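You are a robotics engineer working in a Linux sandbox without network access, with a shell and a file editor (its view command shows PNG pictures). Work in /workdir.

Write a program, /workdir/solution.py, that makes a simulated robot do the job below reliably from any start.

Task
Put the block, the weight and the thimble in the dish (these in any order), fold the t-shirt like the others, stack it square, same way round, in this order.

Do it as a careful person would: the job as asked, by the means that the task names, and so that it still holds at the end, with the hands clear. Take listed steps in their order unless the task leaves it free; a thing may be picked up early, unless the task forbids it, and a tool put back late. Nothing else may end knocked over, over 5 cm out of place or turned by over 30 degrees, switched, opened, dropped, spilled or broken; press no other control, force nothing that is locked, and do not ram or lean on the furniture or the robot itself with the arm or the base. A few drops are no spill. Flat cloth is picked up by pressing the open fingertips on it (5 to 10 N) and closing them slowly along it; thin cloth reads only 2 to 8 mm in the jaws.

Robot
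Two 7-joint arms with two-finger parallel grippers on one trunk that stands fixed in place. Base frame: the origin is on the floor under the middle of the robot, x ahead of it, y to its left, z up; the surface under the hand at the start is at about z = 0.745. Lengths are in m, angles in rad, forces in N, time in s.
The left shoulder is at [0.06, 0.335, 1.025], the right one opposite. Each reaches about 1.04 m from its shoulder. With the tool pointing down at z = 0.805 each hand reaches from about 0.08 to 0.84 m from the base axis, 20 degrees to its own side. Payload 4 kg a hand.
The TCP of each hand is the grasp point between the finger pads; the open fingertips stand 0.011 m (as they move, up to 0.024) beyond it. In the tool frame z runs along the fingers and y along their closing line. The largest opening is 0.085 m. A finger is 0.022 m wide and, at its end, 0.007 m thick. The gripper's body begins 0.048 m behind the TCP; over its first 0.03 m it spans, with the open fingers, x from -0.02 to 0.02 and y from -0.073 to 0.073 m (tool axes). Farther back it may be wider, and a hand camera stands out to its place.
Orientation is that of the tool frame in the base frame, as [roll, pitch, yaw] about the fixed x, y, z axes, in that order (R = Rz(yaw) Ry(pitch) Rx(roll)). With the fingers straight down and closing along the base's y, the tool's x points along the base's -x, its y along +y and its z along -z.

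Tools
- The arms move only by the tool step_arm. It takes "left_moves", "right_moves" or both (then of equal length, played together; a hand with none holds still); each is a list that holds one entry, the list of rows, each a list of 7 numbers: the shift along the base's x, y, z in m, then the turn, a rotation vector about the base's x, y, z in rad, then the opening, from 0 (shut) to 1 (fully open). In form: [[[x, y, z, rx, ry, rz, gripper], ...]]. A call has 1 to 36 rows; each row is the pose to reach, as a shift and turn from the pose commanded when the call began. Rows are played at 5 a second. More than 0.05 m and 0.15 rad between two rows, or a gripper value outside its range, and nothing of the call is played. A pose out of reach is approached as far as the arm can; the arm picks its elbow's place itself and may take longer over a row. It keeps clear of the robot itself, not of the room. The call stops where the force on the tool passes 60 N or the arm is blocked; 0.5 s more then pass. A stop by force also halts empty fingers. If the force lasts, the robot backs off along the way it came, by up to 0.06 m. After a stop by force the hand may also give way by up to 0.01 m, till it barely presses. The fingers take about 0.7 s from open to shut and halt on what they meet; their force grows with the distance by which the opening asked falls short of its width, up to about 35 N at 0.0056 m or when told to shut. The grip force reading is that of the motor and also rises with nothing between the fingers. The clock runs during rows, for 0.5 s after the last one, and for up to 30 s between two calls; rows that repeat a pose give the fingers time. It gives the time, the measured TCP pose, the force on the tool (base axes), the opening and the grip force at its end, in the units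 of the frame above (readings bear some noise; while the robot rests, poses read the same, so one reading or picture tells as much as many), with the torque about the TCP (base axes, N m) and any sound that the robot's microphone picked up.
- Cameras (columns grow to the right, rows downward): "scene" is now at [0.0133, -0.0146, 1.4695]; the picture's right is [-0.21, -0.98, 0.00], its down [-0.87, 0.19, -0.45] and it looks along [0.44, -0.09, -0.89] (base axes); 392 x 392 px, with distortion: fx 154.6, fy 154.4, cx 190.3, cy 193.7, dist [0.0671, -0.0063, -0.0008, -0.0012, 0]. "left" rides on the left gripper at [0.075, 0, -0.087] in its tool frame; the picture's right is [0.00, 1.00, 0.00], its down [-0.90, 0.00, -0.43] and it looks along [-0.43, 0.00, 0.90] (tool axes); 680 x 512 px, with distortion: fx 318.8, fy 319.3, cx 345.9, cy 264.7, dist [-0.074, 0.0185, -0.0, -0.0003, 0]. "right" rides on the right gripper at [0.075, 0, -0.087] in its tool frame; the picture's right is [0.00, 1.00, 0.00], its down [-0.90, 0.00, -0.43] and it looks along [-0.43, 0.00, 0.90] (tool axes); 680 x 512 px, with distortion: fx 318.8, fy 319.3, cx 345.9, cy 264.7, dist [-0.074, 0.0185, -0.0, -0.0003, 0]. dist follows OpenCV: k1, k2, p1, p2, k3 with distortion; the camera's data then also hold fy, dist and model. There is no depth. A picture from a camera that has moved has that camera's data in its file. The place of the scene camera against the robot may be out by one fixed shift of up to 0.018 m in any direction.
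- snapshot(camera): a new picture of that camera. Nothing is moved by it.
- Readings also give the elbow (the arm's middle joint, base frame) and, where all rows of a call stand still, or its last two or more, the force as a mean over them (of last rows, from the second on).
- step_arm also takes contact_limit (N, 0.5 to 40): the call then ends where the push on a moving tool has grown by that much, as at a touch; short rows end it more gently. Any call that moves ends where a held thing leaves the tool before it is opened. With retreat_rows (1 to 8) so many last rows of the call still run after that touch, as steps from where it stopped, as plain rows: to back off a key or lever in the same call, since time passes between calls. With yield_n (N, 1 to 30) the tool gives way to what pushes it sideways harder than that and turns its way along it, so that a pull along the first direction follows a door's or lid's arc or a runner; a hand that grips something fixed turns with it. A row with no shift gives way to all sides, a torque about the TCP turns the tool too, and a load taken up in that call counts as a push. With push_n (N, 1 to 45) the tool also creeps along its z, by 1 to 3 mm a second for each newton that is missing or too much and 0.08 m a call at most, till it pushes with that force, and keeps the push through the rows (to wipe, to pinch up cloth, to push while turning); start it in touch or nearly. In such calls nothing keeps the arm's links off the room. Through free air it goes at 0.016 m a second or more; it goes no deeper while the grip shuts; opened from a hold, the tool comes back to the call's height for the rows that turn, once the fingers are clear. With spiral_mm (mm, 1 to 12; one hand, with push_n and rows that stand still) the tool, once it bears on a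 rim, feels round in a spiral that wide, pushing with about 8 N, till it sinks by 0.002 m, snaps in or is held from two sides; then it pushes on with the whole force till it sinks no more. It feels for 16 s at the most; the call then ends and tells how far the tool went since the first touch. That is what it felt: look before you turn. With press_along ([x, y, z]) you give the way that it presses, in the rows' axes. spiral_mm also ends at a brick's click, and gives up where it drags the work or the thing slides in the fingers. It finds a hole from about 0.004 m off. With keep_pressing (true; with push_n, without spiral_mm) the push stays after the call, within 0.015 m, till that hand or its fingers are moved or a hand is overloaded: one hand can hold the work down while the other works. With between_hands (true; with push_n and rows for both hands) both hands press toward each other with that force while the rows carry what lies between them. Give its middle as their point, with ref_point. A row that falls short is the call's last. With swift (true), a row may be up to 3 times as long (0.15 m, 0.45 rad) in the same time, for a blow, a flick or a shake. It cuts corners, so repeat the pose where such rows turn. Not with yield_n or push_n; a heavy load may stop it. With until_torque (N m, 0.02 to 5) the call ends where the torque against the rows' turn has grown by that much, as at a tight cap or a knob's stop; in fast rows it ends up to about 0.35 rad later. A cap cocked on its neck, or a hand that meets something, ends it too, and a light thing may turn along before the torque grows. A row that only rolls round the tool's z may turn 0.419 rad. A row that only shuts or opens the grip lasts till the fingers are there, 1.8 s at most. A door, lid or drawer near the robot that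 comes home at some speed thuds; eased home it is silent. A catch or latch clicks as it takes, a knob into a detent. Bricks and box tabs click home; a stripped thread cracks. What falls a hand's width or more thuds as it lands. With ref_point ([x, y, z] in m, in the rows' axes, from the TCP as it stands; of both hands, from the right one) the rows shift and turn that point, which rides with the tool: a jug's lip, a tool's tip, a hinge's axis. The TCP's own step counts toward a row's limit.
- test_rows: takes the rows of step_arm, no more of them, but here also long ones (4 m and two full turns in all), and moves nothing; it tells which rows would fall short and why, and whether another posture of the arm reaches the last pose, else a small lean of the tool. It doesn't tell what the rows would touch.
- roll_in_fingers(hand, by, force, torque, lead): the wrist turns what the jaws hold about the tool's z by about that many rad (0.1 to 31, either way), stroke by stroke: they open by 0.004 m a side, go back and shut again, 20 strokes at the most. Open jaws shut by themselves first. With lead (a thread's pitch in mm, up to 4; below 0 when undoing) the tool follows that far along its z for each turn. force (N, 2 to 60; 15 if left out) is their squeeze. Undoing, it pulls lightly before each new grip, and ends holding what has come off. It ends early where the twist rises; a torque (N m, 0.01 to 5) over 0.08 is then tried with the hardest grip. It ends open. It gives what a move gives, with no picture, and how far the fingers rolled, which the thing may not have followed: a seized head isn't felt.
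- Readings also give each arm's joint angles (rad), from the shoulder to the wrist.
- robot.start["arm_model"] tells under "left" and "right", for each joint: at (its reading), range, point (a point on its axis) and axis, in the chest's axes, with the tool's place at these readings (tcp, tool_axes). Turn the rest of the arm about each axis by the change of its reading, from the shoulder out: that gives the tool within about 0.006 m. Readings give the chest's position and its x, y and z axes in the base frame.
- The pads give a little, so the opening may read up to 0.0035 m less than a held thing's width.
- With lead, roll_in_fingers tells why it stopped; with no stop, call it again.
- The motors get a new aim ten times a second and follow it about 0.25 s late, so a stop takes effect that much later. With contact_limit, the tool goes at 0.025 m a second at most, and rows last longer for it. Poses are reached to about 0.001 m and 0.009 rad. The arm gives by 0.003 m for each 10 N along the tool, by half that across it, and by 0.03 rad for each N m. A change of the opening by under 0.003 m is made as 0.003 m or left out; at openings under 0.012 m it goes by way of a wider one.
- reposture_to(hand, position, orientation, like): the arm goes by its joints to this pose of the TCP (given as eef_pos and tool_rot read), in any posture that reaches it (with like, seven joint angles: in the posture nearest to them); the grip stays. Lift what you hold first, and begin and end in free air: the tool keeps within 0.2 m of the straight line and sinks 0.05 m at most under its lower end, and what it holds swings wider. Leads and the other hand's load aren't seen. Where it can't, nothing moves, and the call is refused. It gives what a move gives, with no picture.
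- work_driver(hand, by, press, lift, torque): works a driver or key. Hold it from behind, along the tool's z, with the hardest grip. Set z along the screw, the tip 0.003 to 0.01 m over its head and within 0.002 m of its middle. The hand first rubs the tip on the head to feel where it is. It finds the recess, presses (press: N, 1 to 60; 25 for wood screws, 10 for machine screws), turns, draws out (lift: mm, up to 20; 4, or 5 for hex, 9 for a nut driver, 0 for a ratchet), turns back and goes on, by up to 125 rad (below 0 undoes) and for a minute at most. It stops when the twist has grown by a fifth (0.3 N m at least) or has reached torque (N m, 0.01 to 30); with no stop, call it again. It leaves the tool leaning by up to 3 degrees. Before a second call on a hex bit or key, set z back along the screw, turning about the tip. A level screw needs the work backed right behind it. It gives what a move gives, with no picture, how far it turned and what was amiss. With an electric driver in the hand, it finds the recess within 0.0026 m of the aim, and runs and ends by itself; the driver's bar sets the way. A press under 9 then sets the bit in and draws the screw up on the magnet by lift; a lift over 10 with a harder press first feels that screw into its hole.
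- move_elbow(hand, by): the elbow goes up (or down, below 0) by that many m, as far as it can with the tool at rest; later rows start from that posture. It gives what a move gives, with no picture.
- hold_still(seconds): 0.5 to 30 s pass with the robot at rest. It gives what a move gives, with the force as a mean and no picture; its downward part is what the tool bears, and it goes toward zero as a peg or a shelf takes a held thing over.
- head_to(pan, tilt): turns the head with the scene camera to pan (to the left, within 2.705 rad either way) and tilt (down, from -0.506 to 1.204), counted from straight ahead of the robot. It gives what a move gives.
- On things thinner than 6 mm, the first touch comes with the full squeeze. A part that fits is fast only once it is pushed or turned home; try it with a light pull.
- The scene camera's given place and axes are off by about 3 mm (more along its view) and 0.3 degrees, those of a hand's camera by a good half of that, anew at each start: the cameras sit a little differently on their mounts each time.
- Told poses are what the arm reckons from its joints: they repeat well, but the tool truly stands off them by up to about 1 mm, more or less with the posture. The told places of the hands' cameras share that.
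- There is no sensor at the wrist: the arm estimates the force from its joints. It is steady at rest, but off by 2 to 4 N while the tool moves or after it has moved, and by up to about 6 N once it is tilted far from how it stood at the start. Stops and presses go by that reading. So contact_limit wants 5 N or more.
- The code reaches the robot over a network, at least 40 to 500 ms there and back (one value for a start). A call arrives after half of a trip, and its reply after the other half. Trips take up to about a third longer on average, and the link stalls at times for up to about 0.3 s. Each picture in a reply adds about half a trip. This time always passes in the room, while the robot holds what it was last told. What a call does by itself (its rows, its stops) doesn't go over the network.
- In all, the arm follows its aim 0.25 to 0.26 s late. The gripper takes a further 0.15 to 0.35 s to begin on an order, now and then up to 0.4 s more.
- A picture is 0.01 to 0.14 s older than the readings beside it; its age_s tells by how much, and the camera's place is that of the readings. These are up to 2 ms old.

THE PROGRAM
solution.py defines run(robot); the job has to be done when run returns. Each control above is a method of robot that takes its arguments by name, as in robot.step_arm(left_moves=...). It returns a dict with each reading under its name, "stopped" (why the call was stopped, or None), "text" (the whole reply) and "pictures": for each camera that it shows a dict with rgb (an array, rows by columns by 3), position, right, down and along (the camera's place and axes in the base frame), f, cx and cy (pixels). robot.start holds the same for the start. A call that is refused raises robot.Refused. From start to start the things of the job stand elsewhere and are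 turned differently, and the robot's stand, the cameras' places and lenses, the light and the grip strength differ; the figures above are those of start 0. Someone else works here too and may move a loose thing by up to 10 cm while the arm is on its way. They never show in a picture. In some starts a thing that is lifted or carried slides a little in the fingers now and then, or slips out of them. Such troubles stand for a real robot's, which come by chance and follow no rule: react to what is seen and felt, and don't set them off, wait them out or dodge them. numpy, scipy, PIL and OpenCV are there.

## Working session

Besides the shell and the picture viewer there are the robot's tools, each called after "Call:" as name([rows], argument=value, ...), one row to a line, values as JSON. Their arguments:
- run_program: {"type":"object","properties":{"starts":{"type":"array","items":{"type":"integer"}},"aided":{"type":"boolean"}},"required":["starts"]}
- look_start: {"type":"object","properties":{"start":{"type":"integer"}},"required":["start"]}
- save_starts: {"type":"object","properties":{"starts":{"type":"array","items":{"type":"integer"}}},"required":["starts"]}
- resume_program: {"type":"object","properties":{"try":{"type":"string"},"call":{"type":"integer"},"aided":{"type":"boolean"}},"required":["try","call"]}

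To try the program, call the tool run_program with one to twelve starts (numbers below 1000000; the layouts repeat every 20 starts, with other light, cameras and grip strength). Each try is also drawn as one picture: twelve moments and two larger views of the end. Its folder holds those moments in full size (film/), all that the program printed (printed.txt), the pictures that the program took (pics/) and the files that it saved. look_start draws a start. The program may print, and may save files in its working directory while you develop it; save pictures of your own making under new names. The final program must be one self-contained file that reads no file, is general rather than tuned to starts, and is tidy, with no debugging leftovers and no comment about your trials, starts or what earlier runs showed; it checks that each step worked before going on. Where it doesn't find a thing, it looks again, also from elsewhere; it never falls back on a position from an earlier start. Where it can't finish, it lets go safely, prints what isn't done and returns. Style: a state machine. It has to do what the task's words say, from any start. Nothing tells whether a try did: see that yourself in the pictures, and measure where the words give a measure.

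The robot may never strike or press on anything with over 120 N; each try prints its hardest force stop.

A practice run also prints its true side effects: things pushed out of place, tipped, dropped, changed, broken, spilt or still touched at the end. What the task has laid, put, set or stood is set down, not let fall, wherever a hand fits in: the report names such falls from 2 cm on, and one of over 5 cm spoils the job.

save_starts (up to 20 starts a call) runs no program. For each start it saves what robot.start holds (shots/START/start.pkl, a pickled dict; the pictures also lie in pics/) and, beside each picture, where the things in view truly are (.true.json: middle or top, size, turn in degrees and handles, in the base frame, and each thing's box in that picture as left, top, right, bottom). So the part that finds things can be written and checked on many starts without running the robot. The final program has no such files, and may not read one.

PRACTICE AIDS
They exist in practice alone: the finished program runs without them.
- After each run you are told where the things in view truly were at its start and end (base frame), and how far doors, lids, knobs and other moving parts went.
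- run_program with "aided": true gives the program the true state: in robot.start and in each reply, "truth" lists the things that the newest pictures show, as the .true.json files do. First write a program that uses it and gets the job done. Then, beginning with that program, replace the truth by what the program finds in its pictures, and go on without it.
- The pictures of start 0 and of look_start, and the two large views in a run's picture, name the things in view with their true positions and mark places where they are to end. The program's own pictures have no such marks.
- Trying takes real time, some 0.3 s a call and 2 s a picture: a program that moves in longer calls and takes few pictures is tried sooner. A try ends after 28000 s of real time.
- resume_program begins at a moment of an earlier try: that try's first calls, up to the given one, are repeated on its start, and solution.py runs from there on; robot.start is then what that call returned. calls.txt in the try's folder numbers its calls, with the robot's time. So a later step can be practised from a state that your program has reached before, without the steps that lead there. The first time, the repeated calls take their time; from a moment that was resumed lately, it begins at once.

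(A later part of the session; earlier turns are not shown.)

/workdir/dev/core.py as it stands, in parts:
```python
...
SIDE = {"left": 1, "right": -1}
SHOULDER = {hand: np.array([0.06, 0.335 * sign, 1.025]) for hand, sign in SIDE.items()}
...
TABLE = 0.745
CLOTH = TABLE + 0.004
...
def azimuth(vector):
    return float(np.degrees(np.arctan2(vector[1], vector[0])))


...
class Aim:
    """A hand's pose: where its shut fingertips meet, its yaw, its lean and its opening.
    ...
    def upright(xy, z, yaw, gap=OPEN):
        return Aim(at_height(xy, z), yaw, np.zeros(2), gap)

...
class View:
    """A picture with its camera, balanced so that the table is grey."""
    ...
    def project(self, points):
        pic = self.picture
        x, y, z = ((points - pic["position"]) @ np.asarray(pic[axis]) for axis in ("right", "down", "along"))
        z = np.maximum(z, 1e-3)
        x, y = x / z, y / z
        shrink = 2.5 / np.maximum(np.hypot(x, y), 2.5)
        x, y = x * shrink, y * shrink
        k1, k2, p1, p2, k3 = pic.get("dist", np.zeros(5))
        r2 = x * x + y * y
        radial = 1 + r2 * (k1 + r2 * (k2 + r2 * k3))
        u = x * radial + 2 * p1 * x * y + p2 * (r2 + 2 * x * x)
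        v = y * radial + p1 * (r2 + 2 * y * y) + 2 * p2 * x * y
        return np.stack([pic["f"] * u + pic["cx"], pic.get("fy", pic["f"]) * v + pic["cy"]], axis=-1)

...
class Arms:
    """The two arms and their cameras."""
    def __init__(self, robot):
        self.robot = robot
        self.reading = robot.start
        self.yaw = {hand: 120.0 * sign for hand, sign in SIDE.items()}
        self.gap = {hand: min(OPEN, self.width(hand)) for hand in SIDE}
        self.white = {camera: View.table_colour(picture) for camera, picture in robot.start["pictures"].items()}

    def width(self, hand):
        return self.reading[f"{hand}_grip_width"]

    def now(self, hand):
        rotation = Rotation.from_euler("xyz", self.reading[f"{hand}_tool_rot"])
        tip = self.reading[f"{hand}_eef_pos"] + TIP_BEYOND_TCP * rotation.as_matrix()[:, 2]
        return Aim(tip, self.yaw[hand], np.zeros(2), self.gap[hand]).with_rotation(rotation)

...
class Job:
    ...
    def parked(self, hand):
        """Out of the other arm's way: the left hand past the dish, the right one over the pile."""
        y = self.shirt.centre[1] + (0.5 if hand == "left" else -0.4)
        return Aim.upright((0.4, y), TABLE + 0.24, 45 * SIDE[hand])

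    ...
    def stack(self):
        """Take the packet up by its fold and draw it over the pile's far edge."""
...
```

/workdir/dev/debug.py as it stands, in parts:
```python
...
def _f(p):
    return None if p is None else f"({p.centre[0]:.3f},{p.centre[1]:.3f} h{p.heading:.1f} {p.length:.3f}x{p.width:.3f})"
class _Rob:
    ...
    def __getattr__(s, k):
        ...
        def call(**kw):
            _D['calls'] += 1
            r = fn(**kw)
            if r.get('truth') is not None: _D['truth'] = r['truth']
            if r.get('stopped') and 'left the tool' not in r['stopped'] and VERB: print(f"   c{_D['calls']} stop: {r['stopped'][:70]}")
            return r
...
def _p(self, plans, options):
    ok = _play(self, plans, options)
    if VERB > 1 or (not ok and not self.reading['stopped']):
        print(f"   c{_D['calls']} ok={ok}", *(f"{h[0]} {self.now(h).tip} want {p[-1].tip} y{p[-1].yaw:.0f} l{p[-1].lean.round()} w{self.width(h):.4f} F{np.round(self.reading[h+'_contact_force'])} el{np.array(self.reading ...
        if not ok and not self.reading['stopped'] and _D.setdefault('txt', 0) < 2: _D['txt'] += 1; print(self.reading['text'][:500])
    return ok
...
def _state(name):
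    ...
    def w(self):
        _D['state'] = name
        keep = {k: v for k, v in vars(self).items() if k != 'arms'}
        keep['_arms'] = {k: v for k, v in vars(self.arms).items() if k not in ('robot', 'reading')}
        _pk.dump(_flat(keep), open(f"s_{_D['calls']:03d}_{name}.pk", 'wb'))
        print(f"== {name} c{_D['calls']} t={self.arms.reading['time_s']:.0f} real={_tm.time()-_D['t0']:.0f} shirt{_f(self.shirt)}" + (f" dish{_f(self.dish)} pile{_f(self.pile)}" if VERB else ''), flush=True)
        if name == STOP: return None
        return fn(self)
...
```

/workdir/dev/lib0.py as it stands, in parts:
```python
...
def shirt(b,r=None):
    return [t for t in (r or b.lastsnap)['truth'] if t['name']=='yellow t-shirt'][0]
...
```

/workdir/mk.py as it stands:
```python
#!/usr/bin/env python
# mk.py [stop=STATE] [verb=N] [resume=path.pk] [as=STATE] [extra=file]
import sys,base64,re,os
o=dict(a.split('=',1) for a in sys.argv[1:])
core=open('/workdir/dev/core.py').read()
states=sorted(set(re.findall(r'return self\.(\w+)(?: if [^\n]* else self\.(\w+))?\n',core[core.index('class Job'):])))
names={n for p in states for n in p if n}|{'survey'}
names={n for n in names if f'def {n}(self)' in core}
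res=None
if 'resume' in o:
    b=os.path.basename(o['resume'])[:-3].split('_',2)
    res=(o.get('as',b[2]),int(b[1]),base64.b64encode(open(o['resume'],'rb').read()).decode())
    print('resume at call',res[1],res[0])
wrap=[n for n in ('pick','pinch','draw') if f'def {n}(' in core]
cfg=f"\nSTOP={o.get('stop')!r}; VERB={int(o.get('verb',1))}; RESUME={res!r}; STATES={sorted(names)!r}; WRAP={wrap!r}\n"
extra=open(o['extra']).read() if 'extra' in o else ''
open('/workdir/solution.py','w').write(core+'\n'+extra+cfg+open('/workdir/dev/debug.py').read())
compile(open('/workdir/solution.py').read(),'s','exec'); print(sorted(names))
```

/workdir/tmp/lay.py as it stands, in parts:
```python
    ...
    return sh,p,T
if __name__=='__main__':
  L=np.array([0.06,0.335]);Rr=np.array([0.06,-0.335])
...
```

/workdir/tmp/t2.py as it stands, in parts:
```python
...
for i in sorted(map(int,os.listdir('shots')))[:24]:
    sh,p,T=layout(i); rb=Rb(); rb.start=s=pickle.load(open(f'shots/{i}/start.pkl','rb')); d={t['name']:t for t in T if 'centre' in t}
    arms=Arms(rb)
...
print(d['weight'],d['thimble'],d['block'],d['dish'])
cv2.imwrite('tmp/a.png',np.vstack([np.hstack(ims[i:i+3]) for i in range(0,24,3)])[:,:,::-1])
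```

```bash
cd /workdir; python - <<'EOF'
s=open('dev/core.py').read()
s=s.replace("""        self.yaw = {hand: 120.0 * sign for hand, sign in SIDE.items()}
""","""        self.yaw = {hand: self.wound_yaw(hand) for hand in SIDE}
""")
s=s.replace('''    def width(self, hand):
        return self.reading''','''    def wound_yaw(self, hand):
        """The hand's yaw, roughly, counting the turns that its last joint is wound by."""
        forearm = azimuth(np.subtract(self.reading[f"{hand}_eef_pos"], self.reading[f"{hand}_elbow"]))
        return forearm + SIDE[hand] * (180 - np.degrees(self.reading[f"{hand}_joint angles"][6]))

    def width(self, hand):
        return self.reading''')
s=s.replace("""        y = self.shirt.centre[1] + (0.5 if hand == "left" else -0.4)
        return Aim.upright((0.4, y), TABLE + 0.24, 45 * SIDE[hand])""","""        spot = np.array([0.4, self.shirt.centre[1] + (0.5 if hand == "left" else -0.4)])
        return Aim.upright(spot, TABLE + 0.24, azimuth(spot - SHOULDER[hand][:2]) + 60 * SIDE[hand])""")
open('dev/core.py','w').write(s)
s=open('dev/debug.py').read()
s=s.replace("""(f" dish{_f(self.dish)} pile{_f(self.pile)}" if VERB else '')""","""(f" dish{_f(self.dish)} pile{_f(self.pile)}" if VERB > 1 else '') + f" j3={self.arms.reading['left_joint angles'][2]:.1f},{self.arms.reading['right_joint angles'][2]:.1f}" """)
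s=s.replace("and 'left the tool' not in r['stopped'] and VERB","and 'left the tool' not in r['stopped'] and ('changed by as' not in r['stopped'] or VERB > 1)")
s=s.replace("""print(self.reading['text'][:500])""","""print(self.reading['text'][-300:])""")
open('dev/debug.py','w').write(s)
import pickle,sys
sys.path.insert(0,'dev')
from core import *
class Rb: pass
for i in range(20):
    rb=Rb(); rb.start=s=pickle.load(open(f'shots/{i}/start.pkl','rb')); a=Arms(rb)
    print(i,[ (round(a.now(h).yaw), np.round(a.now(h).tip,2).tolist(), s[h+'_joint angles'][2]) for h in SIDE])
EOF
./mk.py stop=fold_left
```

```text
0 [(0, [0.43, 0.15, 1.04], -0.716), (0, [0.42, -0.2, 1.06], -1.248)]
1 [(0, [0.54, -0.03, 1.04], 0.061), (-360, [0.54, -0.52, 0.96], 0.625)]
2 [(0, [0.5, 0.22, 1.02], -1.122), (0, [0.56, -0.29, 0.95], -1.075)]
3 [(0, [0.44, 0.15, 1.04], -0.525), (0, [0.48, -0.25, 0.99], -0.941)]
4 [(0, [0.53, 0.25, 1.0], -1.084), (0, [0.52, -0.27, 0.97], -0.991)]
5 [(0, [0.5, 0.2, 0.97], -0.737), (0, [0.49, -0.23, 0.98], -0.993)]
6 [(0, [0.5, 0.22, 1.04], -0.934), (0, [0.5, -0.23, 1.03], -1.028)]
7 [(0, [0.46, 0.04, 0.96], -0.284), (-360, [0.54, -0.5, 1.0], 0.869)]
8 [(0, [0.38, 0.03, 1.01], -0.086), (-360, [0.56, -0.44, 0.98], 1.157)]
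9 [(0, [0.5, 0.22, 1.0], -1.244), (0, [0.52, -0.25, 0.98], -1.054)]
10 [(0, [0.45, 0.11, 1.06], -0.442), (0, [0.47, -0.27, 1.04], -1.37)]
11 [(0, [0.5, 0.22, 1.03], -0.407), (0, [0.49, -0.23, 0.98], -0.977)]
12 [(0, [0.5, 0.22, 1.0], -0.543), (0, [0.51, -0.18, 0.98], -0.827)]
13 [(0, [0.44, 0.12, 1.05], -0.408), (0, [0.49, -0.23, 0.97], -1.026)]
14 [(0, [0.52, 0.16, 0.97], -0.496), (0, [0.53, -0.32, 0.96], -0.991)]
15 [(0, [0.45, 0.11, 1.06], -0.457), (-360, [0.51, -0.37, 1.0], 0.956)]
16 [(0, [0.51, 0.19, 1.01], -0.651), (0, [0.49, -0.31, 1.0], -1.122)]
17 [(0, [0.42, 0.18, 1.05], -0.649), (0, [0.47, -0.27, 1.04], -1.374)]
18 [(0, [0.51, 0.2, 0.99], -0.728), (0, [0.5, -0.21, 1.01], -1.087)]
19 [(0, [0.55, 0.31, 0.96], -1.36), (0, [0.49, -0.23, 1.0], -1.127)]
['check_dish', 'check_stack', 'clear_thing', 'fold_half', 'fold_left', 'fold_right', 'shift_shirt', 'stack', 'survey', 'turn_packet']
```

Call:
run_program(starts=[1,7,8,15])

```text
start 1: the program ran to its end; ended at 86 s after 50 calls; force stops 0; side effects: none; picture: runs/024_start1/film.png
truly, at the start (base frame, m): block middle [0.327, -0.217, 0.766], turned -87.0 degrees; dish top [0.347, 0.073, 0.749], turned -90.0 degrees; weight middle [0.457, -0.307, 0.765], turned 90.0 degrees; thimble middle [0.437, -0.127, 0.761], turned 90.0 degrees; yellow t-shirt middle [0.468, -0.217, 0.747], its own corners (two of the hem, then the upper outer ends) [[0.237, -0.384, 0.747], [0.237, -0.051, 0.747], [0.583, 0.035, 0.748], [0.583, -0.469, 0.748]], the middle of its top edge [0.671, -0.217, 0.747], 100% lying open; folded yellow t-shirt middle [0.392, -0.597, 0.776], turned -80.0 degrees; folded yellow t-shirt middle [0.403, -0.585, 0.755], turned -83.0 degrees; dish middle [0.347,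 0.073, 0.755], turned -90.0 degrees
truly, at the end (base frame, m): block middle [0.342, 0.092, 0.766], turned -180.0 degrees; dish top [0.347, 0.073, 0.749], turned -90.0 degrees; weight middle [0.307, 0.047, 0.767], turned 90.0 degrees; thimble middle [0.397, 0.041, 0.761], turned 89.0 degrees; yellow t-shirt middle [0.468, -0.217, 0.747], its own corners (two of the hem, then the upper outer ends) [[0.237, -0.384, 0.747], [0.237, -0.051, 0.747], [0.583, 0.035, 0.748], [0.583, -0.469, 0.748]], the middle of its top edge [0.671, -0.217, 0.747], 100% lying open; dish middle [0.347, 0.073, 0.755], turned -90.0 degrees; folded yellow t-shirt middle [0.392, -0.597, 0.776], turned -80.0 degrees; folded yellow t-shirt middle [0.403, -0.585, 0.755], turned -83.0 degrees
== survey c0 t=0 real=0 shirtNone j3=0.1,0.6
== clear_thing c10 t=21 real=27 shirt(0.456,-0.220 h0.0 0.440x0.500) j3=0.5,0.0
   c16 pick w=0.0449,0.0851
== clear_thing c22 t=40 real=75 shirt(0.456,-0.220 h0.0 0.440x0.500) j3=-0.1,0.0
   c29 pick w=0.0851,0.0439
== clear_thing c35 t=62 real=112 shirt(0.456,-0.220 h0.0 0.440x0.500) j3=0.1,-0.1
   c42 pick w=0.0196,0.0833
== check_dish c48 t=84 real=142 shirt(0.456,-0.220 h0.0 0.440x0.500) j3=0.1,0.4
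== fold_left c50 t=86 real=145 shirt(0.456,-0.220 h0.0 0.440x0.500) j3=0.1,0.4
end c50 real=145

start 7: the program ran to its end; ended at 102 s after 60 calls; force stops 0; side effects: none; picture: runs/024_start7/film.png
truly, at the start (base frame, m): block middle [0.377, -0.167, 0.766], turned -87.0 degrees; dish top [0.397, 0.123, 0.749], turned -90.0 degrees; weight middle [0.51, -0.258, 0.765], turned 89.0 degrees; thimble middle [0.487, -0.077, 0.761], turned 90.0 degrees; yellow t-shirt middle [0.518, -0.167, 0.747], its own corners (two of the hem, then the upper outer ends) [[0.287, -0.333, 0.747], [0.287, 0.0, 0.747], [0.633, 0.086, 0.748], [0.633, -0.419, 0.748]], the middle of its top edge [0.721, -0.167, 0.747], 100% lying open; dish middle [0.397, 0.123, 0.755], turned -90.0 degrees; folded yellow t-shirt middle [0.502, -0.568, 0.776], turned -102.0 degrees; folded yellow t-shirt middle [0.511, -0.569, 0.755], turned -105.0 degrees
truly, at the end (base frame, m): block middle [0.39, 0.145, 0.766], turned 180.0 degrees; dish top [0.397, 0.123, 0.749], turned -90.0 degrees; weight middle [0.36, 0.095, 0.767], turned 88.0 degrees; thimble middle [0.444, 0.093, 0.761], turned 90.0 degrees; yellow t-shirt middle [0.518, -0.167, 0.747], its own corners (two of the hem, then the upper outer ends) [[0.287, -0.333, 0.747], [0.287, 0.0, 0.747], [0.633, 0.086, 0.748], [0.633, -0.419, 0.748]], the middle of its top edge [0.721, -0.167, 0.747], 100% lying open; dish middle [0.397, 0.123, 0.755], turned -90.0 degrees; folded yellow t-shirt middle [0.502, -0.568, 0.776], turned -102.0 degrees; folded yellow t-shirt middle [0.511, -0.569, 0.755], turned -105.0 degrees
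== survey c0 t=0 real=0 shirtNone j3=-0.3,0.9
== clear_thing c10 t=21 real=26 shirt(0.507,-0.163 h0.3 0.440x0.500) j3=-0.1,0.1
   c16 pick w=0.0448,0.0851
== clear_thing c22 t=41 real=68 shirt(0.507,-0.163 h0.3 0.440x0.500) j3=-0.6,0.1
   c29 pick w=0.0851,0.0441
clear_thing: the weight slipped out of the fingers
== clear_thing c31 t=56 real=100 shirt(0.507,-0.163 h0.3 0.440x0.500) j3=-0.5,-0.0
   c40 pick w=0.0441,0.0851
== clear_thing c46 t=83 real=135 shirt(0.507,-0.163 h0.3 0.440x0.500) j3=-0.4,0.3
   c52 pick w=0.0198,0.0851
== check_dish c58 t=100 real=160 shirt(0.507,-0.163 h0.3 0.440x0.500) j3=-0.4,0.3
== fold_left c60 t=102 real=162 shirt(0.507,-0.163 h0.3 0.440x0.500) j3=-0.5,0.3
end c60 real=162

start 8: the program ran to its end; ended at 93 s after 50 calls; force stops 0; side effects: none; picture: runs/024_start8/film.png
truly, at the start (base frame, m): block middle [0.427, -0.217, 0.766], turned -87.0 degrees; dish top [0.447, 0.073, 0.749], turned -90.0 degrees; weight middle [0.55, -0.308, 0.765], turned 91.0 degrees; thimble middle [0.537, -0.127, 0.761], turned 90.0 degrees; yellow t-shirt middle [0.568, -0.217, 0.747], its own corners (two of the hem, then the upper outer ends) [[0.337, -0.383, 0.747], [0.337, -0.05, 0.747], [0.683, 0.036, 0.748], [0.683, -0.469, 0.748]], the middle of its top edge [0.771, -0.217, 0.747], 100% lying open; dish middle [0.447, 0.073, 0.755], turned -90.0 degrees; folded yellow t-shirt middle [0.458, -0.605, 0.776], turned -84.0 degrees; folded yellow t-shirt middle [0.47, -0.596, 0.755], turned -86.0 degrees
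truly, at the end (base frame, m): block middle [0.443, 0.094, 0.766], turned 180.0 degrees; dish top [0.447, 0.073, 0.749], turned -90.0 degrees; weight middle [0.41, 0.048, 0.767], turned 92.0 degrees; thimble middle [0.499, 0.042, 0.761], turned 90.0 degrees; yellow t-shirt middle [0.568, -0.217, 0.747], its own corners (two of the hem, then the upper outer ends) [[0.337, -0.383, 0.747], [0.337, -0.05, 0.747], [0.683, 0.036, 0.748], [0.683, -0.469, 0.748]], the middle of its top edge [0.771, -0.217, 0.747], 100% lying open; dish middle [0.447, 0.073, 0.755], turned -90.0 degrees; folded yellow t-shirt middle [0.458, -0.605, 0.776], turned -84.0 degrees; folded yellow t-shirt middle [0.47, -0.596, 0.755], turned -86.0 degrees
== survey c0 t=0 real=0 shirtNone j3=-0.1,1.2
== clear_thing c10 t=22 real=27 shirt(0.563,-0.218 h-0.3 0.440x0.500) j3=0.2,0.3
   c16 pick w=0.0449,0.0850
== clear_thing c22 t=42 real=75 shirt(0.563,-0.218 h-0.3 0.440x0.500) j3=-0.3,0.3
   c29 pick w=0.0846,0.0441
== clear_thing c35 t=66 real=120 shirt(0.563,-0.218 h-0.3 0.440x0.500) j3=-0.1,0.2
   c42 pick w=0.0199,0.0846
== check_dish c48 t=91 real=152 shirt(0.563,-0.218 h-0.3 0.440x0.500) j3=-0.1,0.6
== fold_left c50 t=93 real=155 shirt(0.563,-0.218 h-0.3 0.440x0.500) j3=-0.1,0.6
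end c50 real=155

start 15: the program ran to its end; ended at 97 s after 48 calls; force stops 0; side effects: none; picture: runs/024_start15/film.png
truly, at the start (base frame, m): block middle [0.378, -0.116, 0.766], turned -90.0 degrees; dish top [0.397, 0.173, 0.749], turned -90.0 degrees; weight middle [0.5, -0.209, 0.765], turned 91.0 degrees; thimble middle [0.487, -0.027, 0.761], turned 90.0 degrees; yellow t-shirt middle [0.518, -0.117, 0.747], its own corners (two of the hem, then the upper outer ends) [[0.287, -0.284, 0.747], [0.287, 0.049, 0.747], [0.633, 0.135, 0.748], [0.633, -0.369, 0.748]], the middle of its top edge [0.721, -0.117, 0.747], 100% lying open; folded yellow t-shirt middle [0.421, -0.509, 0.776], turned -83.0 degrees; folded yellow t-shirt middle [0.433, -0.5, 0.755], turned -85.0 degrees; dish middle [0.397, 0.173, 0.755], turned -90.0 degrees
truly, at the end (base frame, m): block middle [0.391, 0.194, 0.766], turned -180.0 degrees; dish top [0.397, 0.173, 0.749], turned -90.0 degrees; weight middle [0.359, 0.142, 0.767], turned 91.0 degrees; thimble middle [0.446, 0.142, 0.761], turned 90.0 degrees; yellow t-shirt middle [0.518, -0.117, 0.747], its own corners (two of the hem, then the upper outer ends) [[0.287, -0.284, 0.747], [0.287, 0.049, 0.747], [0.633, 0.135, 0.748], [0.633, -0.369, 0.748]], the middle of its top edge [0.721, -0.117, 0.747], 100% lying open; dish middle [0.397, 0.173, 0.755], turned -90.0 degrees; folded yellow t-shirt middle [0.421, -0.509, 0.776], turned -83.0 degrees; folded yellow t-shirt middle [0.433, -0.5, 0.755], turned -85.0 degrees
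== survey c0 t=0 real=0 shirtNone j3=-0.5,1.0
== clear_thing c10 t=24 real=30 shirt(0.508,-0.116 h0.0 0.440x0.500) j3=-0.3,0.2
   c16 pick w=0.0449,0.0852
== clear_thing c22 t=48 real=74 shirt(0.508,-0.116 h0.0 0.440x0.500) j3=-0.7,0.2
   c28 pick w=0.0439,0.0852
== clear_thing c34 t=72 real=118 shirt(0.508,-0.116 h0.0 0.440x0.500) j3=-0.4,0.2
   c40 pick w=0.0197,0.0852
== check_dish c46 t=94 real=149 shirt(0.508,-0.116 h0.0 0.440x0.500) j3=-0.4,0.2
== fold_left c48 t=96 real=153 shirt(0.508,-0.116 h0.0 0.440x0.500) j3=-0.5,0.2
end c48 real=153
```

```bash
cd /workdir; sed -i 's/^wrap=.*/wrap=[n for n in ("pinch","draw") if f"def {n}(" in core]/' mk.py; ./mk.py
```

```text
['check_dish', 'check_stack', 'clear_thing', 'fold_half', 'fold_left', 'fold_right', 'shift_shirt', 'stack', 'survey', 'turn_packet']
```

Call:
run_program(starts=[0,1,6,14], aided=true)

```text
start 0: the program ran to its end; ended at 232 s after 122 calls; force stops 0; side effects: none; picture: runs/025_start0/film.png
truly, at the start (base frame, m): block middle [0.377, -0.117, 0.766], turned -87.0 degrees; dish top [0.397, 0.173, 0.749], turned -90.0 degrees; weight middle [0.507, -0.207, 0.765], turned 90.0 degrees; thimble middle [0.487, -0.025, 0.761], turned 93.0 degrees; yellow t-shirt middle [0.518, -0.117, 0.747], its own corners (two of the hem, then the upper outer ends) [[0.287, -0.283, 0.747], [0.287, 0.05, 0.747], [0.633, 0.136, 0.748], [0.633, -0.369, 0.748]], the middle of its top edge [0.721, -0.117, 0.747], 100% lying open; dish middle [0.397, 0.173, 0.755], turned -90.0 degrees; folded yellow t-shirt middle [0.424, -0.479, 0.776], turned -98.0 degrees; folded yellow t-shirt middle [0.434, -0.482, 0.755], turned -100.0 degrees
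truly, at the end (base frame, m): block middle [0.389, 0.195, 0.766], turned 180.0 degrees; dish top [0.397, 0.173, 0.749], turned -90.0 degrees; weight middle [0.358, 0.144, 0.767], turned 90.0 degrees; thimble middle [0.446, 0.143, 0.761], turned 93.0 degrees; yellow t-shirt middle [0.414, -0.476, 0.803], its own corners (two of the hem, then the upper outer ends) [[0.514, -0.455, 0.793], [0.495, -0.529, 0.796], [0.466, -0.43, 0.81], [0.449, -0.538, 0.806]], the middle of its top edge [0.534, -0.495, 0.788], 27% lying open; folded yellow t-shirt middle [0.424, -0.479, 0.776], turned -98.0 degrees; folded yellow t-shirt middle [0.434, -0.482, 0.755], turned -100.0 degrees; dish middle [0.397, 0.173, 0.755], turned -90.0 degrees
== survey c0 t=0 real=0 shirtNone j3=-0.7,-1.2
== clear_thing c9 t=12 real=17 shirt(0.509,-0.120 h0.0 0.440x0.500) j3=-0.5,-0.7
== clear_thing c21 t=31 real=45 shirt(0.509,-0.120 h0.0 0.440x0.500) j3=-0.9,-0.7
== clear_thing c33 t=52 real=69 shirt(0.509,-0.120 h0.0 0.440x0.500) j3=-0.5,-0.7
== check_dish c45 t=70 real=92 shirt(0.509,-0.120 h0.0 0.440x0.500) j3=-0.5,-0.7
== fold_left c47 t=72 real=97 shirt(0.509,-0.120 h0.0 0.440x0.500) j3=-0.6,-0.7
   c56 pinch w=0.0022,0.0048
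   c57 draw w=0.0022,0.0044
== shift_shirt c60 t=96 real=185 shirt(0.509,-0.118 h0.0 0.440x0.500) j3=-0.7,-1.0
== fold_right c66 t=110 real=225 shirt(0.580,-0.070 h0.0 0.440x0.500) j3=-0.6,-0.5
   c74 pinch w=0.0037,0.0030
   c75 draw w=0.0037,0.0022
== fold_half c78 t=133 real=360 shirt(0.578,-0.070 h2.4 0.440x0.500) j3=-0.8,-0.8
   c87 pinch w=0.0037,0.0041
   c88 draw w=0.0037,0.0041
   c90 draw w=0.0033,0.0041
== turn_packet c93 t=164 real=738 shirt(0.559,-0.070 h5.0 0.222x0.174) j3=-0.5,-0.6
== stack c102 t=184 real=948 shirt(0.480,-0.069 h0.0 0.223x0.175) j3=-0.6,0.5
   c112 pinch w=0.0070,0.0078
   c113 draw w=0.0063,0.0070
   c114 draw w=0.0063,0.0067
   c115 draw w=0.0063,0.0067
   c116 draw w=0.0063,0.0067
== check_stack c119 t=223 real=1417 shirt(0.477,-0.070 h-2.2 0.223x0.172) j3=-0.4,-0.1
end c122 real=1429

start 1: the program ran to its end; ended at 247 s after 125 calls; force stops 0; side effects: none; picture: runs/025_start1/film.png
truly, at the start (base frame, m): block middle [0.327, -0.217, 0.766], turned -87.0 degrees; dish top [0.347, 0.073, 0.749], turned -90.0 degrees; weight middle [0.457, -0.307, 0.765], turned 90.0 degrees; thimble middle [0.437, -0.127, 0.761], turned 90.0 degrees; yellow t-shirt middle [0.468, -0.217, 0.747], its own corners (two of the hem, then the upper outer ends) [[0.237, -0.384, 0.747], [0.237, -0.051, 0.747], [0.583, 0.035, 0.748], [0.583, -0.469, 0.748]], the middle of its top edge [0.671, -0.217, 0.747], 100% lying open; folded yellow t-shirt middle [0.392, -0.597, 0.776], turned -80.0 degrees; folded yellow t-shirt middle [0.403, -0.585, 0.755], turned -83.0 degrees; dish middle [0.347, 0.073, 0.755], turned -90.0 degrees
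truly, at the end (base frame, m): block middle [0.343, 0.093, 0.766], turned 180.0 degrees; dish top [0.347, 0.073, 0.749], turned -90.0 degrees; weight middle [0.308, 0.048, 0.767], turned 90.0 degrees; thimble middle [0.399, 0.041, 0.761], turned 90.0 degrees; yellow t-shirt middle [0.391, -0.596, 0.8], its own corners (two of the hem, then the upper outer ends) [[0.484, -0.526, 0.797], [0.507, -0.632, 0.794], [0.425, -0.536, 0.806], [0.431, -0.654, 0.799]], the middle of its top edge [0.504, -0.587, 0.791], 27% lying open; folded yellow t-shirt middle [0.392, -0.597, 0.776], turned -80.0 degrees; folded yellow t-shirt middle [0.403, -0.585, 0.755], turned -83.0 degrees; dish middle [0.347, 0.073, 0.755], turned -90.0 degrees
== survey c0 t=0 real=0 shirtNone j3=0.1,0.6
== clear_thing c10 t=21 real=26 shirt(0.456,-0.219 h0.0 0.440x0.500) j3=0.4,0.0
== clear_thing c22 t=40 real=55 shirt(0.456,-0.219 h0.0 0.440x0.500) j3=-0.1,0.0
== clear_thing c35 t=62 real=81 shirt(0.456,-0.219 h0.0 0.440x0.500) j3=0.1,-0.1
== check_dish c48 t=85 real=121 shirt(0.456,-0.219 h0.0 0.440x0.500) j3=0.0,0.4
== fold_left c50 t=87 real=125 shirt(0.456,-0.219 h0.0 0.440x0.500) j3=0.0,0.4
   c59 pinch w=0.0037,0.0064
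   c60 draw w=0.0032,0.0037
== shift_shirt c63 t=110 real=210 shirt(0.456,-0.219 h0.0 0.440x0.500) j3=-0.5,-0.6
== fold_right c69 t=125 real=259 shirt(0.580,-0.103 h0.0 0.440x0.500) j3=-0.4,-0.1
   c78 pinch w=0.0053,0.0032
   c79 draw w=0.0032,0.0032
== fold_half c82 t=150 real=431 shirt(0.577,-0.107 h3.8 0.440x0.500) j3=-0.6,-0.5
   c91 pinch w=0.0060,0.0032
   c92 draw w=0.0055,0.0032
   c94 draw w=0.0037,0.0028
== turn_packet c97 t=181 real=849 shirt(0.555,-0.107 h3.6 0.222x0.173) j3=-0.5,-0.2
== stack c105 t=199 real=1037 shirt(0.480,-0.107 h0.0 0.216x0.181) j3=-0.6,0.8
   c115 pinch w=0.0060,0.0069
   c116 draw w=0.0053,0.0064
   c117 draw w=0.0044,0.0060
   c118 draw w=0.0044,0.0060
   c119 draw w=0.0044,0.0055
== check_stack c122 t=238 real=1483 shirt(0.479,-0.108 h-2.6 0.216x0.175) j3=-0.1,-0.6
end c125 real=1493

start 6: the program ran to its end; ended at 280 s after 136 calls; force stops 0; side effects: none; picture: runs/025_start6/film.png
truly, at the start (base frame, m): block middle [0.332, -0.068, 0.766], turned -91.0 degrees; dish top [0.347, 0.223, 0.749], turned -90.0 degrees; weight middle [0.457, -0.157, 0.765], turned 90.0 degrees; thimble middle [0.437, 0.023, 0.761], turned 90.0 degrees; yellow t-shirt middle [0.468, -0.067, 0.747], its own corners (two of the hem, then the upper outer ends) [[0.237, -0.233, 0.747], [0.236, 0.1, 0.747], [0.583, 0.186, 0.748], [0.583, -0.319, 0.748]], the middle of its top edge [0.671, -0.067, 0.747], 100% lying open; dish middle [0.347, 0.223, 0.755], turned -90.0 degrees; folded yellow t-shirt middle [0.34, -0.43, 0.776], turned -91.0 degrees; folded yellow t-shirt middle [0.35, -0.428, 0.755], turned -94.0 degrees
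truly, at the end (base frame, m): block middle [0.342, 0.242, 0.766], turned -180.0 degrees; dish top [0.347, 0.223, 0.749], turned -90.0 degrees; weight middle [0.313, 0.194, 0.767], turned 90.0 degrees; yellow t-shirt middle [0.337, -0.43, 0.802], its own corners (two of the hem, then the upper outer ends) [[0.446, -0.345, 0.796], [0.436, -0.493, 0.791], [0.366, -0.406, 0.796], [0.381, -0.489, 0.807]], the middle of its top edge [0.446, -0.436, 0.788], 26% lying open; folded yellow t-shirt middle [0.34, -0.43, 0.776], turned -91.0 degrees; folded yellow t-shirt middle [0.35, -0.428, 0.755], turned -94.0 degrees; dish middle [0.347, 0.223, 0.755], turned -90.0 degrees
== survey c0 t=0 real=0 shirtNone j3=-0.9,-1.0
== clear_thing c9 t=14 real=20 shirt(0.461,-0.067 h0.3 0.440x0.500) j3=-0.8,-0.6
== clear_thing c21 t=36 real=51 shirt(0.461,-0.067 h0.3 0.440x0.500) j3=-1.1,-0.6
== clear_thing c33 t=59 real=78 shirt(0.461,-0.067 h0.3 0.440x0.500) j3=-0.6,-0.6
== check_dish c45 t=78 real=107 shirt(0.461,-0.067 h0.3 0.440x0.500) j3=-0.7,-0.6
== fold_left c47 t=80 real=111 shirt(0.461,-0.067 h0.3 0.440x0.500) j3=-0.9,-0.6
   c56 pinch w=0.0019,0.0030
   c57 draw w=0.0019,0.0030
== shift_shirt c60 t=106 real=215 shirt(0.460,-0.068 h0.0 0.440x0.500) j3=-0.8,-0.9
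== fold_right c66 t=122 real=262 shirt(0.580,-0.068 h0.0 0.440x0.500) j3=-0.8,-0.4
   c74 pinch w=0.0023,0.0030
   c75 draw w=0.0023,0.0030
== fold_half c78 t=148 real=500 shirt(0.577,-0.064 h0.0 0.440x0.500) j3=-0.9,-0.8
   c87 pinch w=0.0057,0.0049
   c88 draw w=0.0030,0.0046
   c90 draw w=0.0027,0.0046
== turn_packet c93 t=182 real=854 shirt(0.562,-0.066 h2.4 0.222x0.173) j3=-0.6,-0.6
== stack c101 t=202 real=1094 shirt(0.480,-0.068 h0.0 0.221x0.173) j3=-0.8,0.5
stack: a pinch did not catch all layers of the cloth
== stack c115 t=229 real=1317 shirt(0.485,-0.076 h1.1 0.215x0.172) j3=-0.7,-0.0
   c126 pinch w=0.0068,0.0061
   c127 draw w=0.0065,0.0057
   c128 draw w=0.0061,0.0053
   c129 draw w=0.0061,0.0053
   c130 draw w=0.0046,0.0053
== check_stack c133 t=272 real=1639 shirt(0.489,-0.076 h0.5 0.217x0.172) j3=-0.3,-0.5
end c136 real=1649

start 14: the program crashed; ended at 239 s after 116 calls; force stops 0; side effects: child tee is still touched; picture: runs/025_start14/film.png
truly, at the start (base frame, m): block middle [0.477, -0.167, 0.766], turned -87.0 degrees; dish top [0.497, 0.123, 0.749], turned -90.0 degrees; weight middle [0.61, -0.254, 0.765], turned 89.0 degrees; thimble middle [0.587, -0.077, 0.761], turned 90.0 degrees; yellow t-shirt middle [0.618, -0.167, 0.747], its own corners (two of the hem, then the upper outer ends) [[0.387, -0.333, 0.747], [0.387, 0.0, 0.747], [0.733, 0.086, 0.748], [0.733, -0.419, 0.748]], the middle of its top edge [0.821, -0.167, 0.747], 100% lying open; dish middle [0.497, 0.123, 0.755], turned -90.0 degrees; folded yellow t-shirt middle [0.581, -0.546, 0.776], turned -94.0 degrees; folded yellow t-shirt middle [0.591, -0.547, 0.755], turned -97.0 degrees
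truly, at the end (base frame, m): block middle [0.493, 0.145, 0.766], turned 180.0 degrees; dish top [0.497, 0.123, 0.749], turned -90.0 degrees; weight middle [0.462, 0.1, 0.767], turned 89.0 degrees; thimble middle [0.547, 0.091, 0.761], turned 90.0 degrees; yellow t-shirt middle [0.717, -0.551, 0.943], its own corners (two of the hem, then the upper outer ends) [[0.742, -0.475, 0.821], [0.703, -0.578, 0.828], [0.735, -0.509, 0.906], [0.709, -0.613, 0.906]], the middle of its top edge [0.743, -0.562, 0.841], 11% lying open; folded yellow t-shirt middle [0.581, -0.546, 0.776], turned -94.0 degrees; folded yellow t-shirt middle [0.591, -0.547, 0.755], turned -97.0 degrees
,-0.080 h0.0 0.223x0.173) j3=-0.5,0.6
   c114 pinch w=0.0076,0.0076
   c115 draw w=0.0071,0.0071
   c116 stop: stopped in row 28 (right hand): the arm was blocked (upper arm on some
stack: the hands were stopped with the cloth in them
Traceback (most recent call last):
  File "solution.py", line 587, in run
    state, tries = state(), 0
                   ~~~~~^^
  File "solution.py", line 1109, in w
    return fn(self)
  File "solution.py", line 1020, in stack
    self.draw(hold.paths([(lifted + share * (behind[0] - lifted), high,
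    ~~~~~~~~~^^^^^^^^^^^^^^^^^^^^^^^^^^^^^^^^^^^^^^^^^^^^^^^^^^^^^^^^^^
  File "solution.py", line 1094, in w
    r = fn(self, *a, **k)
  File "solution.py", line 833, in draw
    raise Trouble("the hands were stopped with the cloth in them")
<run_path>.Trouble: the hands were stopped with the cloth in them

During handling of the above exception, another exception occurred:

Traceback (most recent call last):
  File "solution.py", line 1140, in run
    _run(robot)
    ~~~~^^^^^^^
  File "solution.py", line 1045, in run
    job.run(job.survey)
    ~~~~~~~^^^^^^^^^^^^
  File "solution.py", line 593, in run
    self.let_go()
    ~~~~~~~~~~~^^
  File "solution.py", line 600, in let_go
    arms.move({hand: [replace(arms.now(hand), tip=at_height(arms.now(hand).tip, CLOTH))] for hand in holding},
    ~~~~~~~~~^^^^^^^^^^^^^^^^^^^^^^^^^^^^^^^^^^^^^^^^^^^^^^^^^^^^^^^^^^^^^^^^^^^^^^^^^^^^^^^^^^^^^^^^^^^^^^^^^
  File "solution.py", line 492, in move
    legs = {hand: (plans[hand][-1], reachable(hand, path[min(index, len(path) - 1)]))
                                    ~~~~~~~~~^^^^^^^^^^^^^^^^^^^^^^^^^^^^^^^^^^^^^^^
  File "solution.py", line 127, in reachable
    raise Trouble(f"a place is out of the {hand} hand's reach")
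<run_path>.Trouble: a place is out of the left hand's reach
```

```bash
cd /workdir; cat > tmp/sheet.py <<'EOF'
import sys,pickle,glob,os; sys.path.insert(0,'/workdir/dev')
from core import *
# sheet.py pattern[,pattern] runs... : top views, x up, y left
def load(f):
    d=pickle.load(open(f,'rb')); a=d.get('aim')
    return View(d,d['white'],None if a is None else Aim(*a)),d
def top(f,c=None,z=CLOTH,reach=0.3,px=400):
    v,d=load(f)
    if c is None:
        p=np.array(d['position']); al=np.array(d['along'])*0.97-np.array(d['down'])*0.22; c=(p+al*(z-p[2])/al[2])[:2]
    st=np.linspace(reach,-reach,px); xy=c+np.stack(np.meshgrid(st,st,indexing='ij'),-1)
    pix=v.project(np.dstack([xy,np.full(xy.shape[:2],z)])).astype(np.float32)
    im=cv2.remap(np.clip(v.rgb*215,0,255).astype(np.uint8),pix,None,cv2.INTER_CUBIC)[:,:,::-1].copy()
    for k in range(-20,30):
        r=int((c[0]+reach-k*0.05)/(2*reach)*px); q=int((c[1]+reach-k*0.05)/(2*reach)*px)
        if 0<=r<px: cv2.line(im,(0,r),(6,r),(0,0,255)); k%2 or cv2.putText(im,f'{k*0.05:.1f}',(8,r+4),0,0.35,(0,0,255))
        if 0<=q<px: cv2.line(im,(q,px-1),(q,px-7),(0,0,255)); k%2 or cv2.putText(im,f'{k*0.05:.1f}',(q-10,px-10),0,0.35,(0,0,255))
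    cv2.putText(im,f.split('/')[-2][:]+' '+os.path.basename(f)[:-4],(30,14),0,0.42,(255,0,0))
    return im
def tile(ims,cols,out='tmp/a.png'):
    while len(ims)%cols: ims.append(np.zeros_like(ims[0]))
    cv2.imwrite(out,np.vstack([np.hstack(ims[i:i+cols]) for i in range(0,len(ims),cols)]))
def first(run,state,k=0,cam='right'):
    fs=sorted(glob.glob(f'{run}/v*_{state}_{cam}.pkl'),key=lambda f:int(os.path.basename(f)[1:].split('_')[0]))
    return fs[k] if len(fs)>(k if k>=0 else -k-1) else None
if __name__=='__main__':
    ims=[]; what=sys.argv[1].split(',')
    spec={'L':('fold_right',0,CLOTH,0.3),'S':('fold_half',0,CLOTH,0.26),'P':('turn_packet',0,0.757,0.18),'T':('stack',1,0.757,0.18),'pile':('stack',0,0.783,0.18),'E':('check_stack',0,0.80,0.18)}
    for run in sys.argv[2:]:
        for w in what:
            s,k,z,r=spec[w]; f=first(run,s,k)
            ims.append(top(f,None,z,r,380) if f else np.zeros((380,380,3),np.uint8))
    tile(ims,len(what) if len(what)>2 else 4)
EOF
python tmp/sheet.py L,S,P,T,E runs/025_start{0,1,6,14}
```

```text
(no output)
```

View /workdir/tmp/a.png

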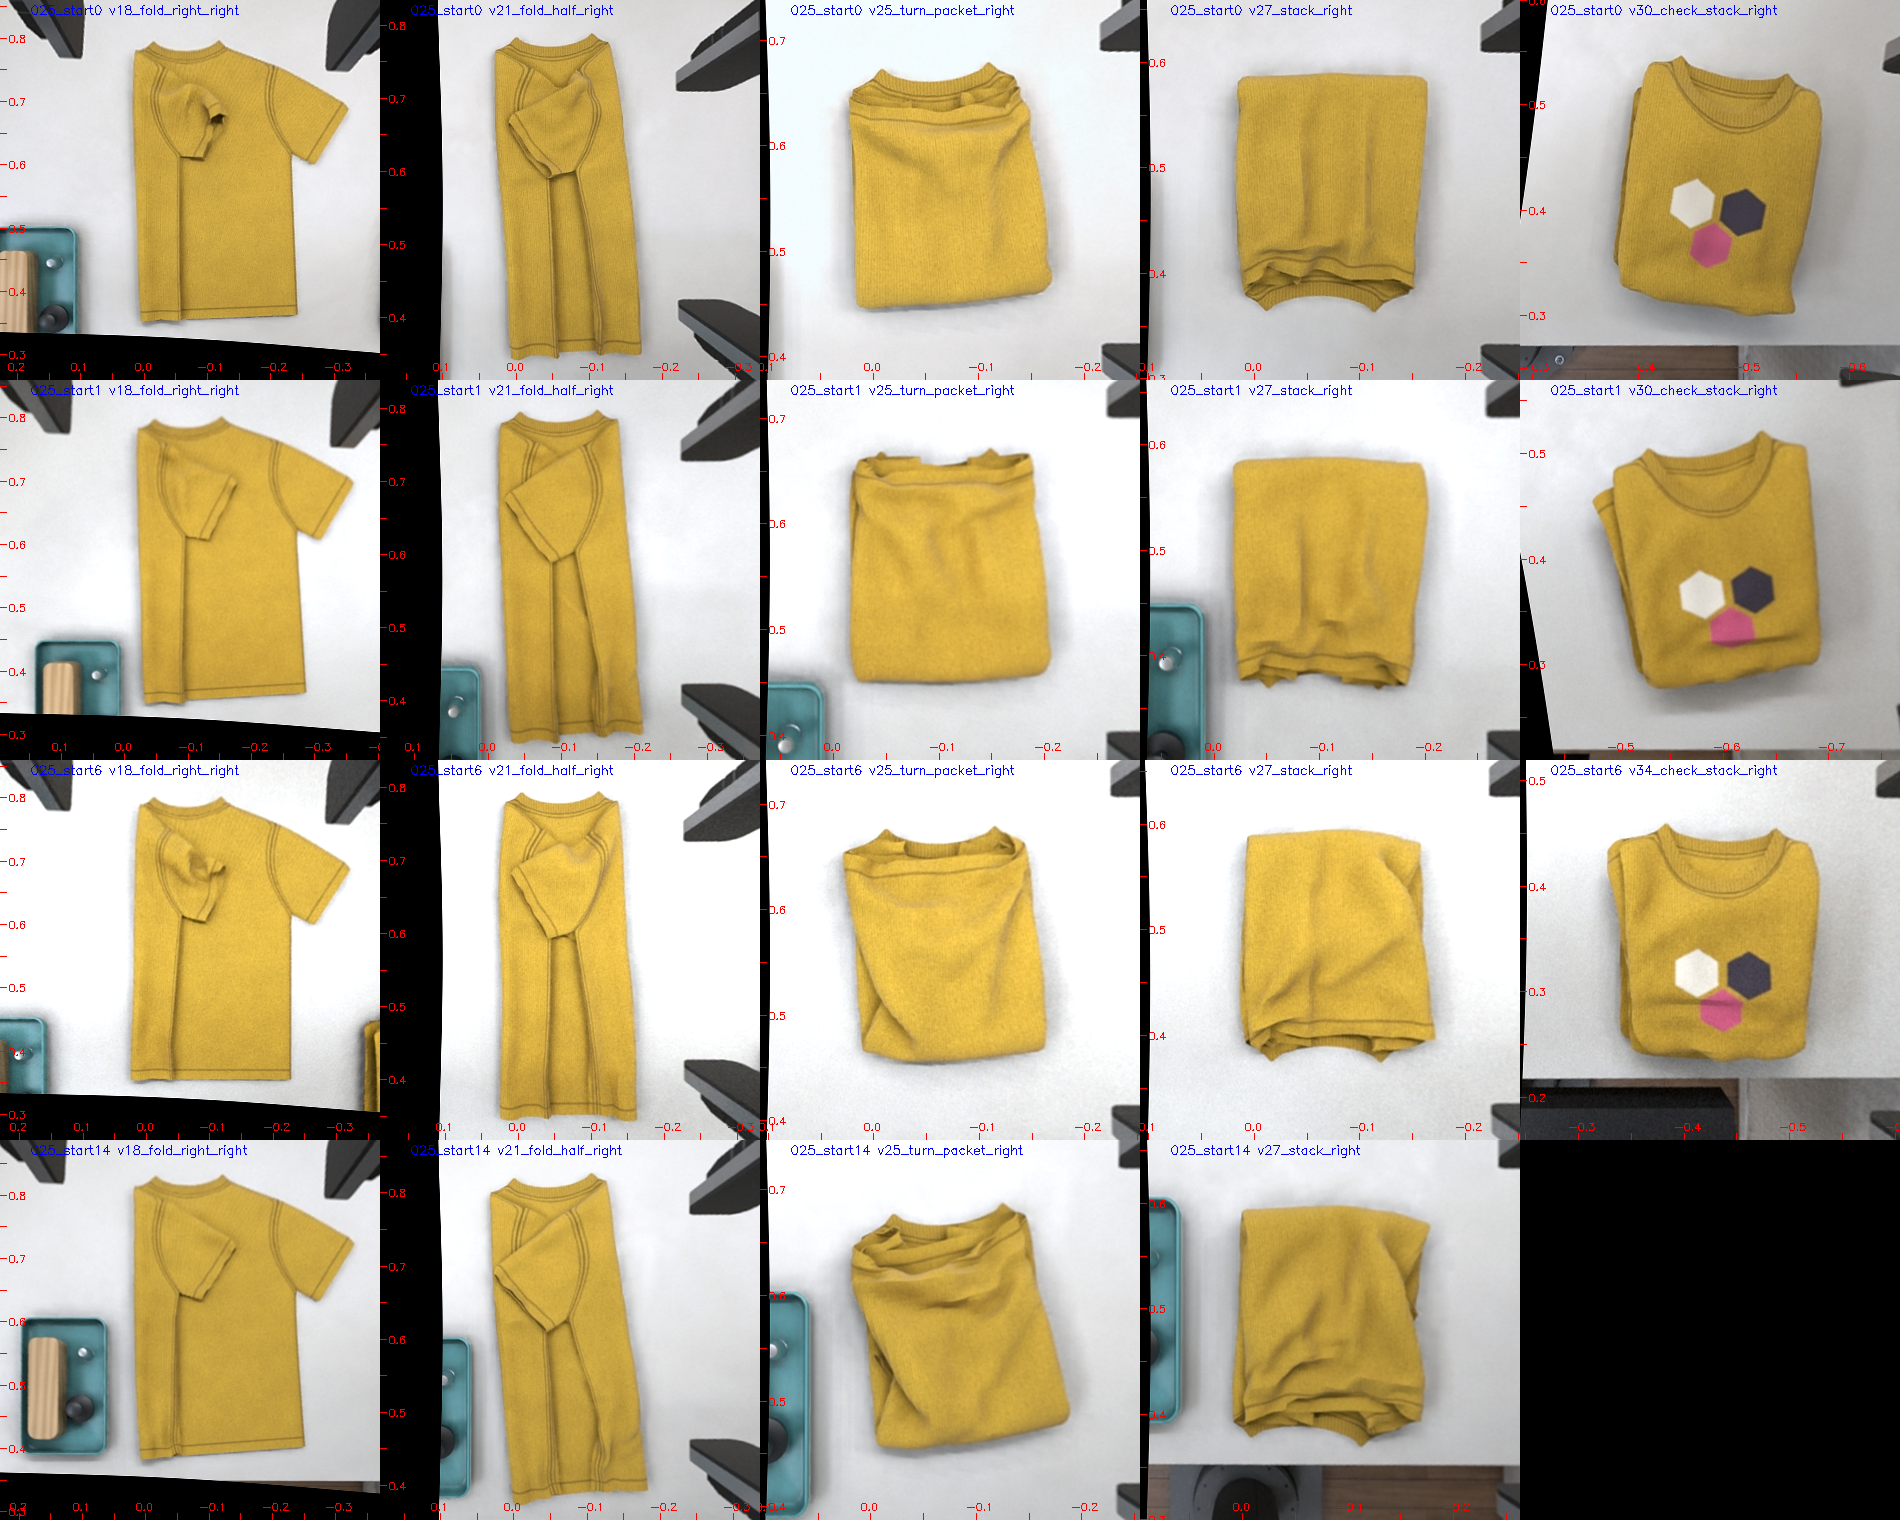

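```bash
cd /workdir; tail -32 runs/025_start14/printed.txt | head -22 | cut -c1-260; grep -h blocked runs/025_start14/printed.txt; ls runs/025_start14/film; python - <<'EOF'
import sys; sys.path.insert(0,'tmp')
from sheet import *
ims=[]
for s in (0,1,6,14):
    r=f'runs/025_start{s}'
    for f in (first(r,'fold_half',0,'left'),first(r,'fold_half',1),first(r,'fold_half',2)):
        ims.append(cv2.resize(load(f)[1]['rgb'][:,:,::-1],None,fx=0.7,fy=0.7,interpolation=cv2.INTER_AREA))
tile(ims,3)
EOF
```

```text
    r = fn(self, *a, **k)
  File "solution.py", line 833, in draw
    raise Trouble("the hands were stopped with the cloth in them")
<run_path>.Trouble: the hands were stopped with the cloth in them

During handling of the above exception, another exception occurred:

Traceback (most recent call last):
  File "solution.py", line 1140, in run
    _run(robot)
    ~~~~^^^^^^^
  File "solution.py", line 1045, in run
    job.run(job.survey)
    ~~~~~~~^^^^^^^^^^^^
  File "solution.py", line 593, in run
    self.let_go()
    ~~~~~~~~~~~^^
  File "solution.py", line 600, in let_go
   c116 stop: stopped in row 28 (right hand): the arm was blocked (upper arm on some
00_0s.png
01_13s.png
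02_29s.png
03_49s.png
04_65s.png
05_82s.png
06_94s.png
07_119s.png
08_143s.png
09_169s.png
10_199s.png
11_239s.png
```

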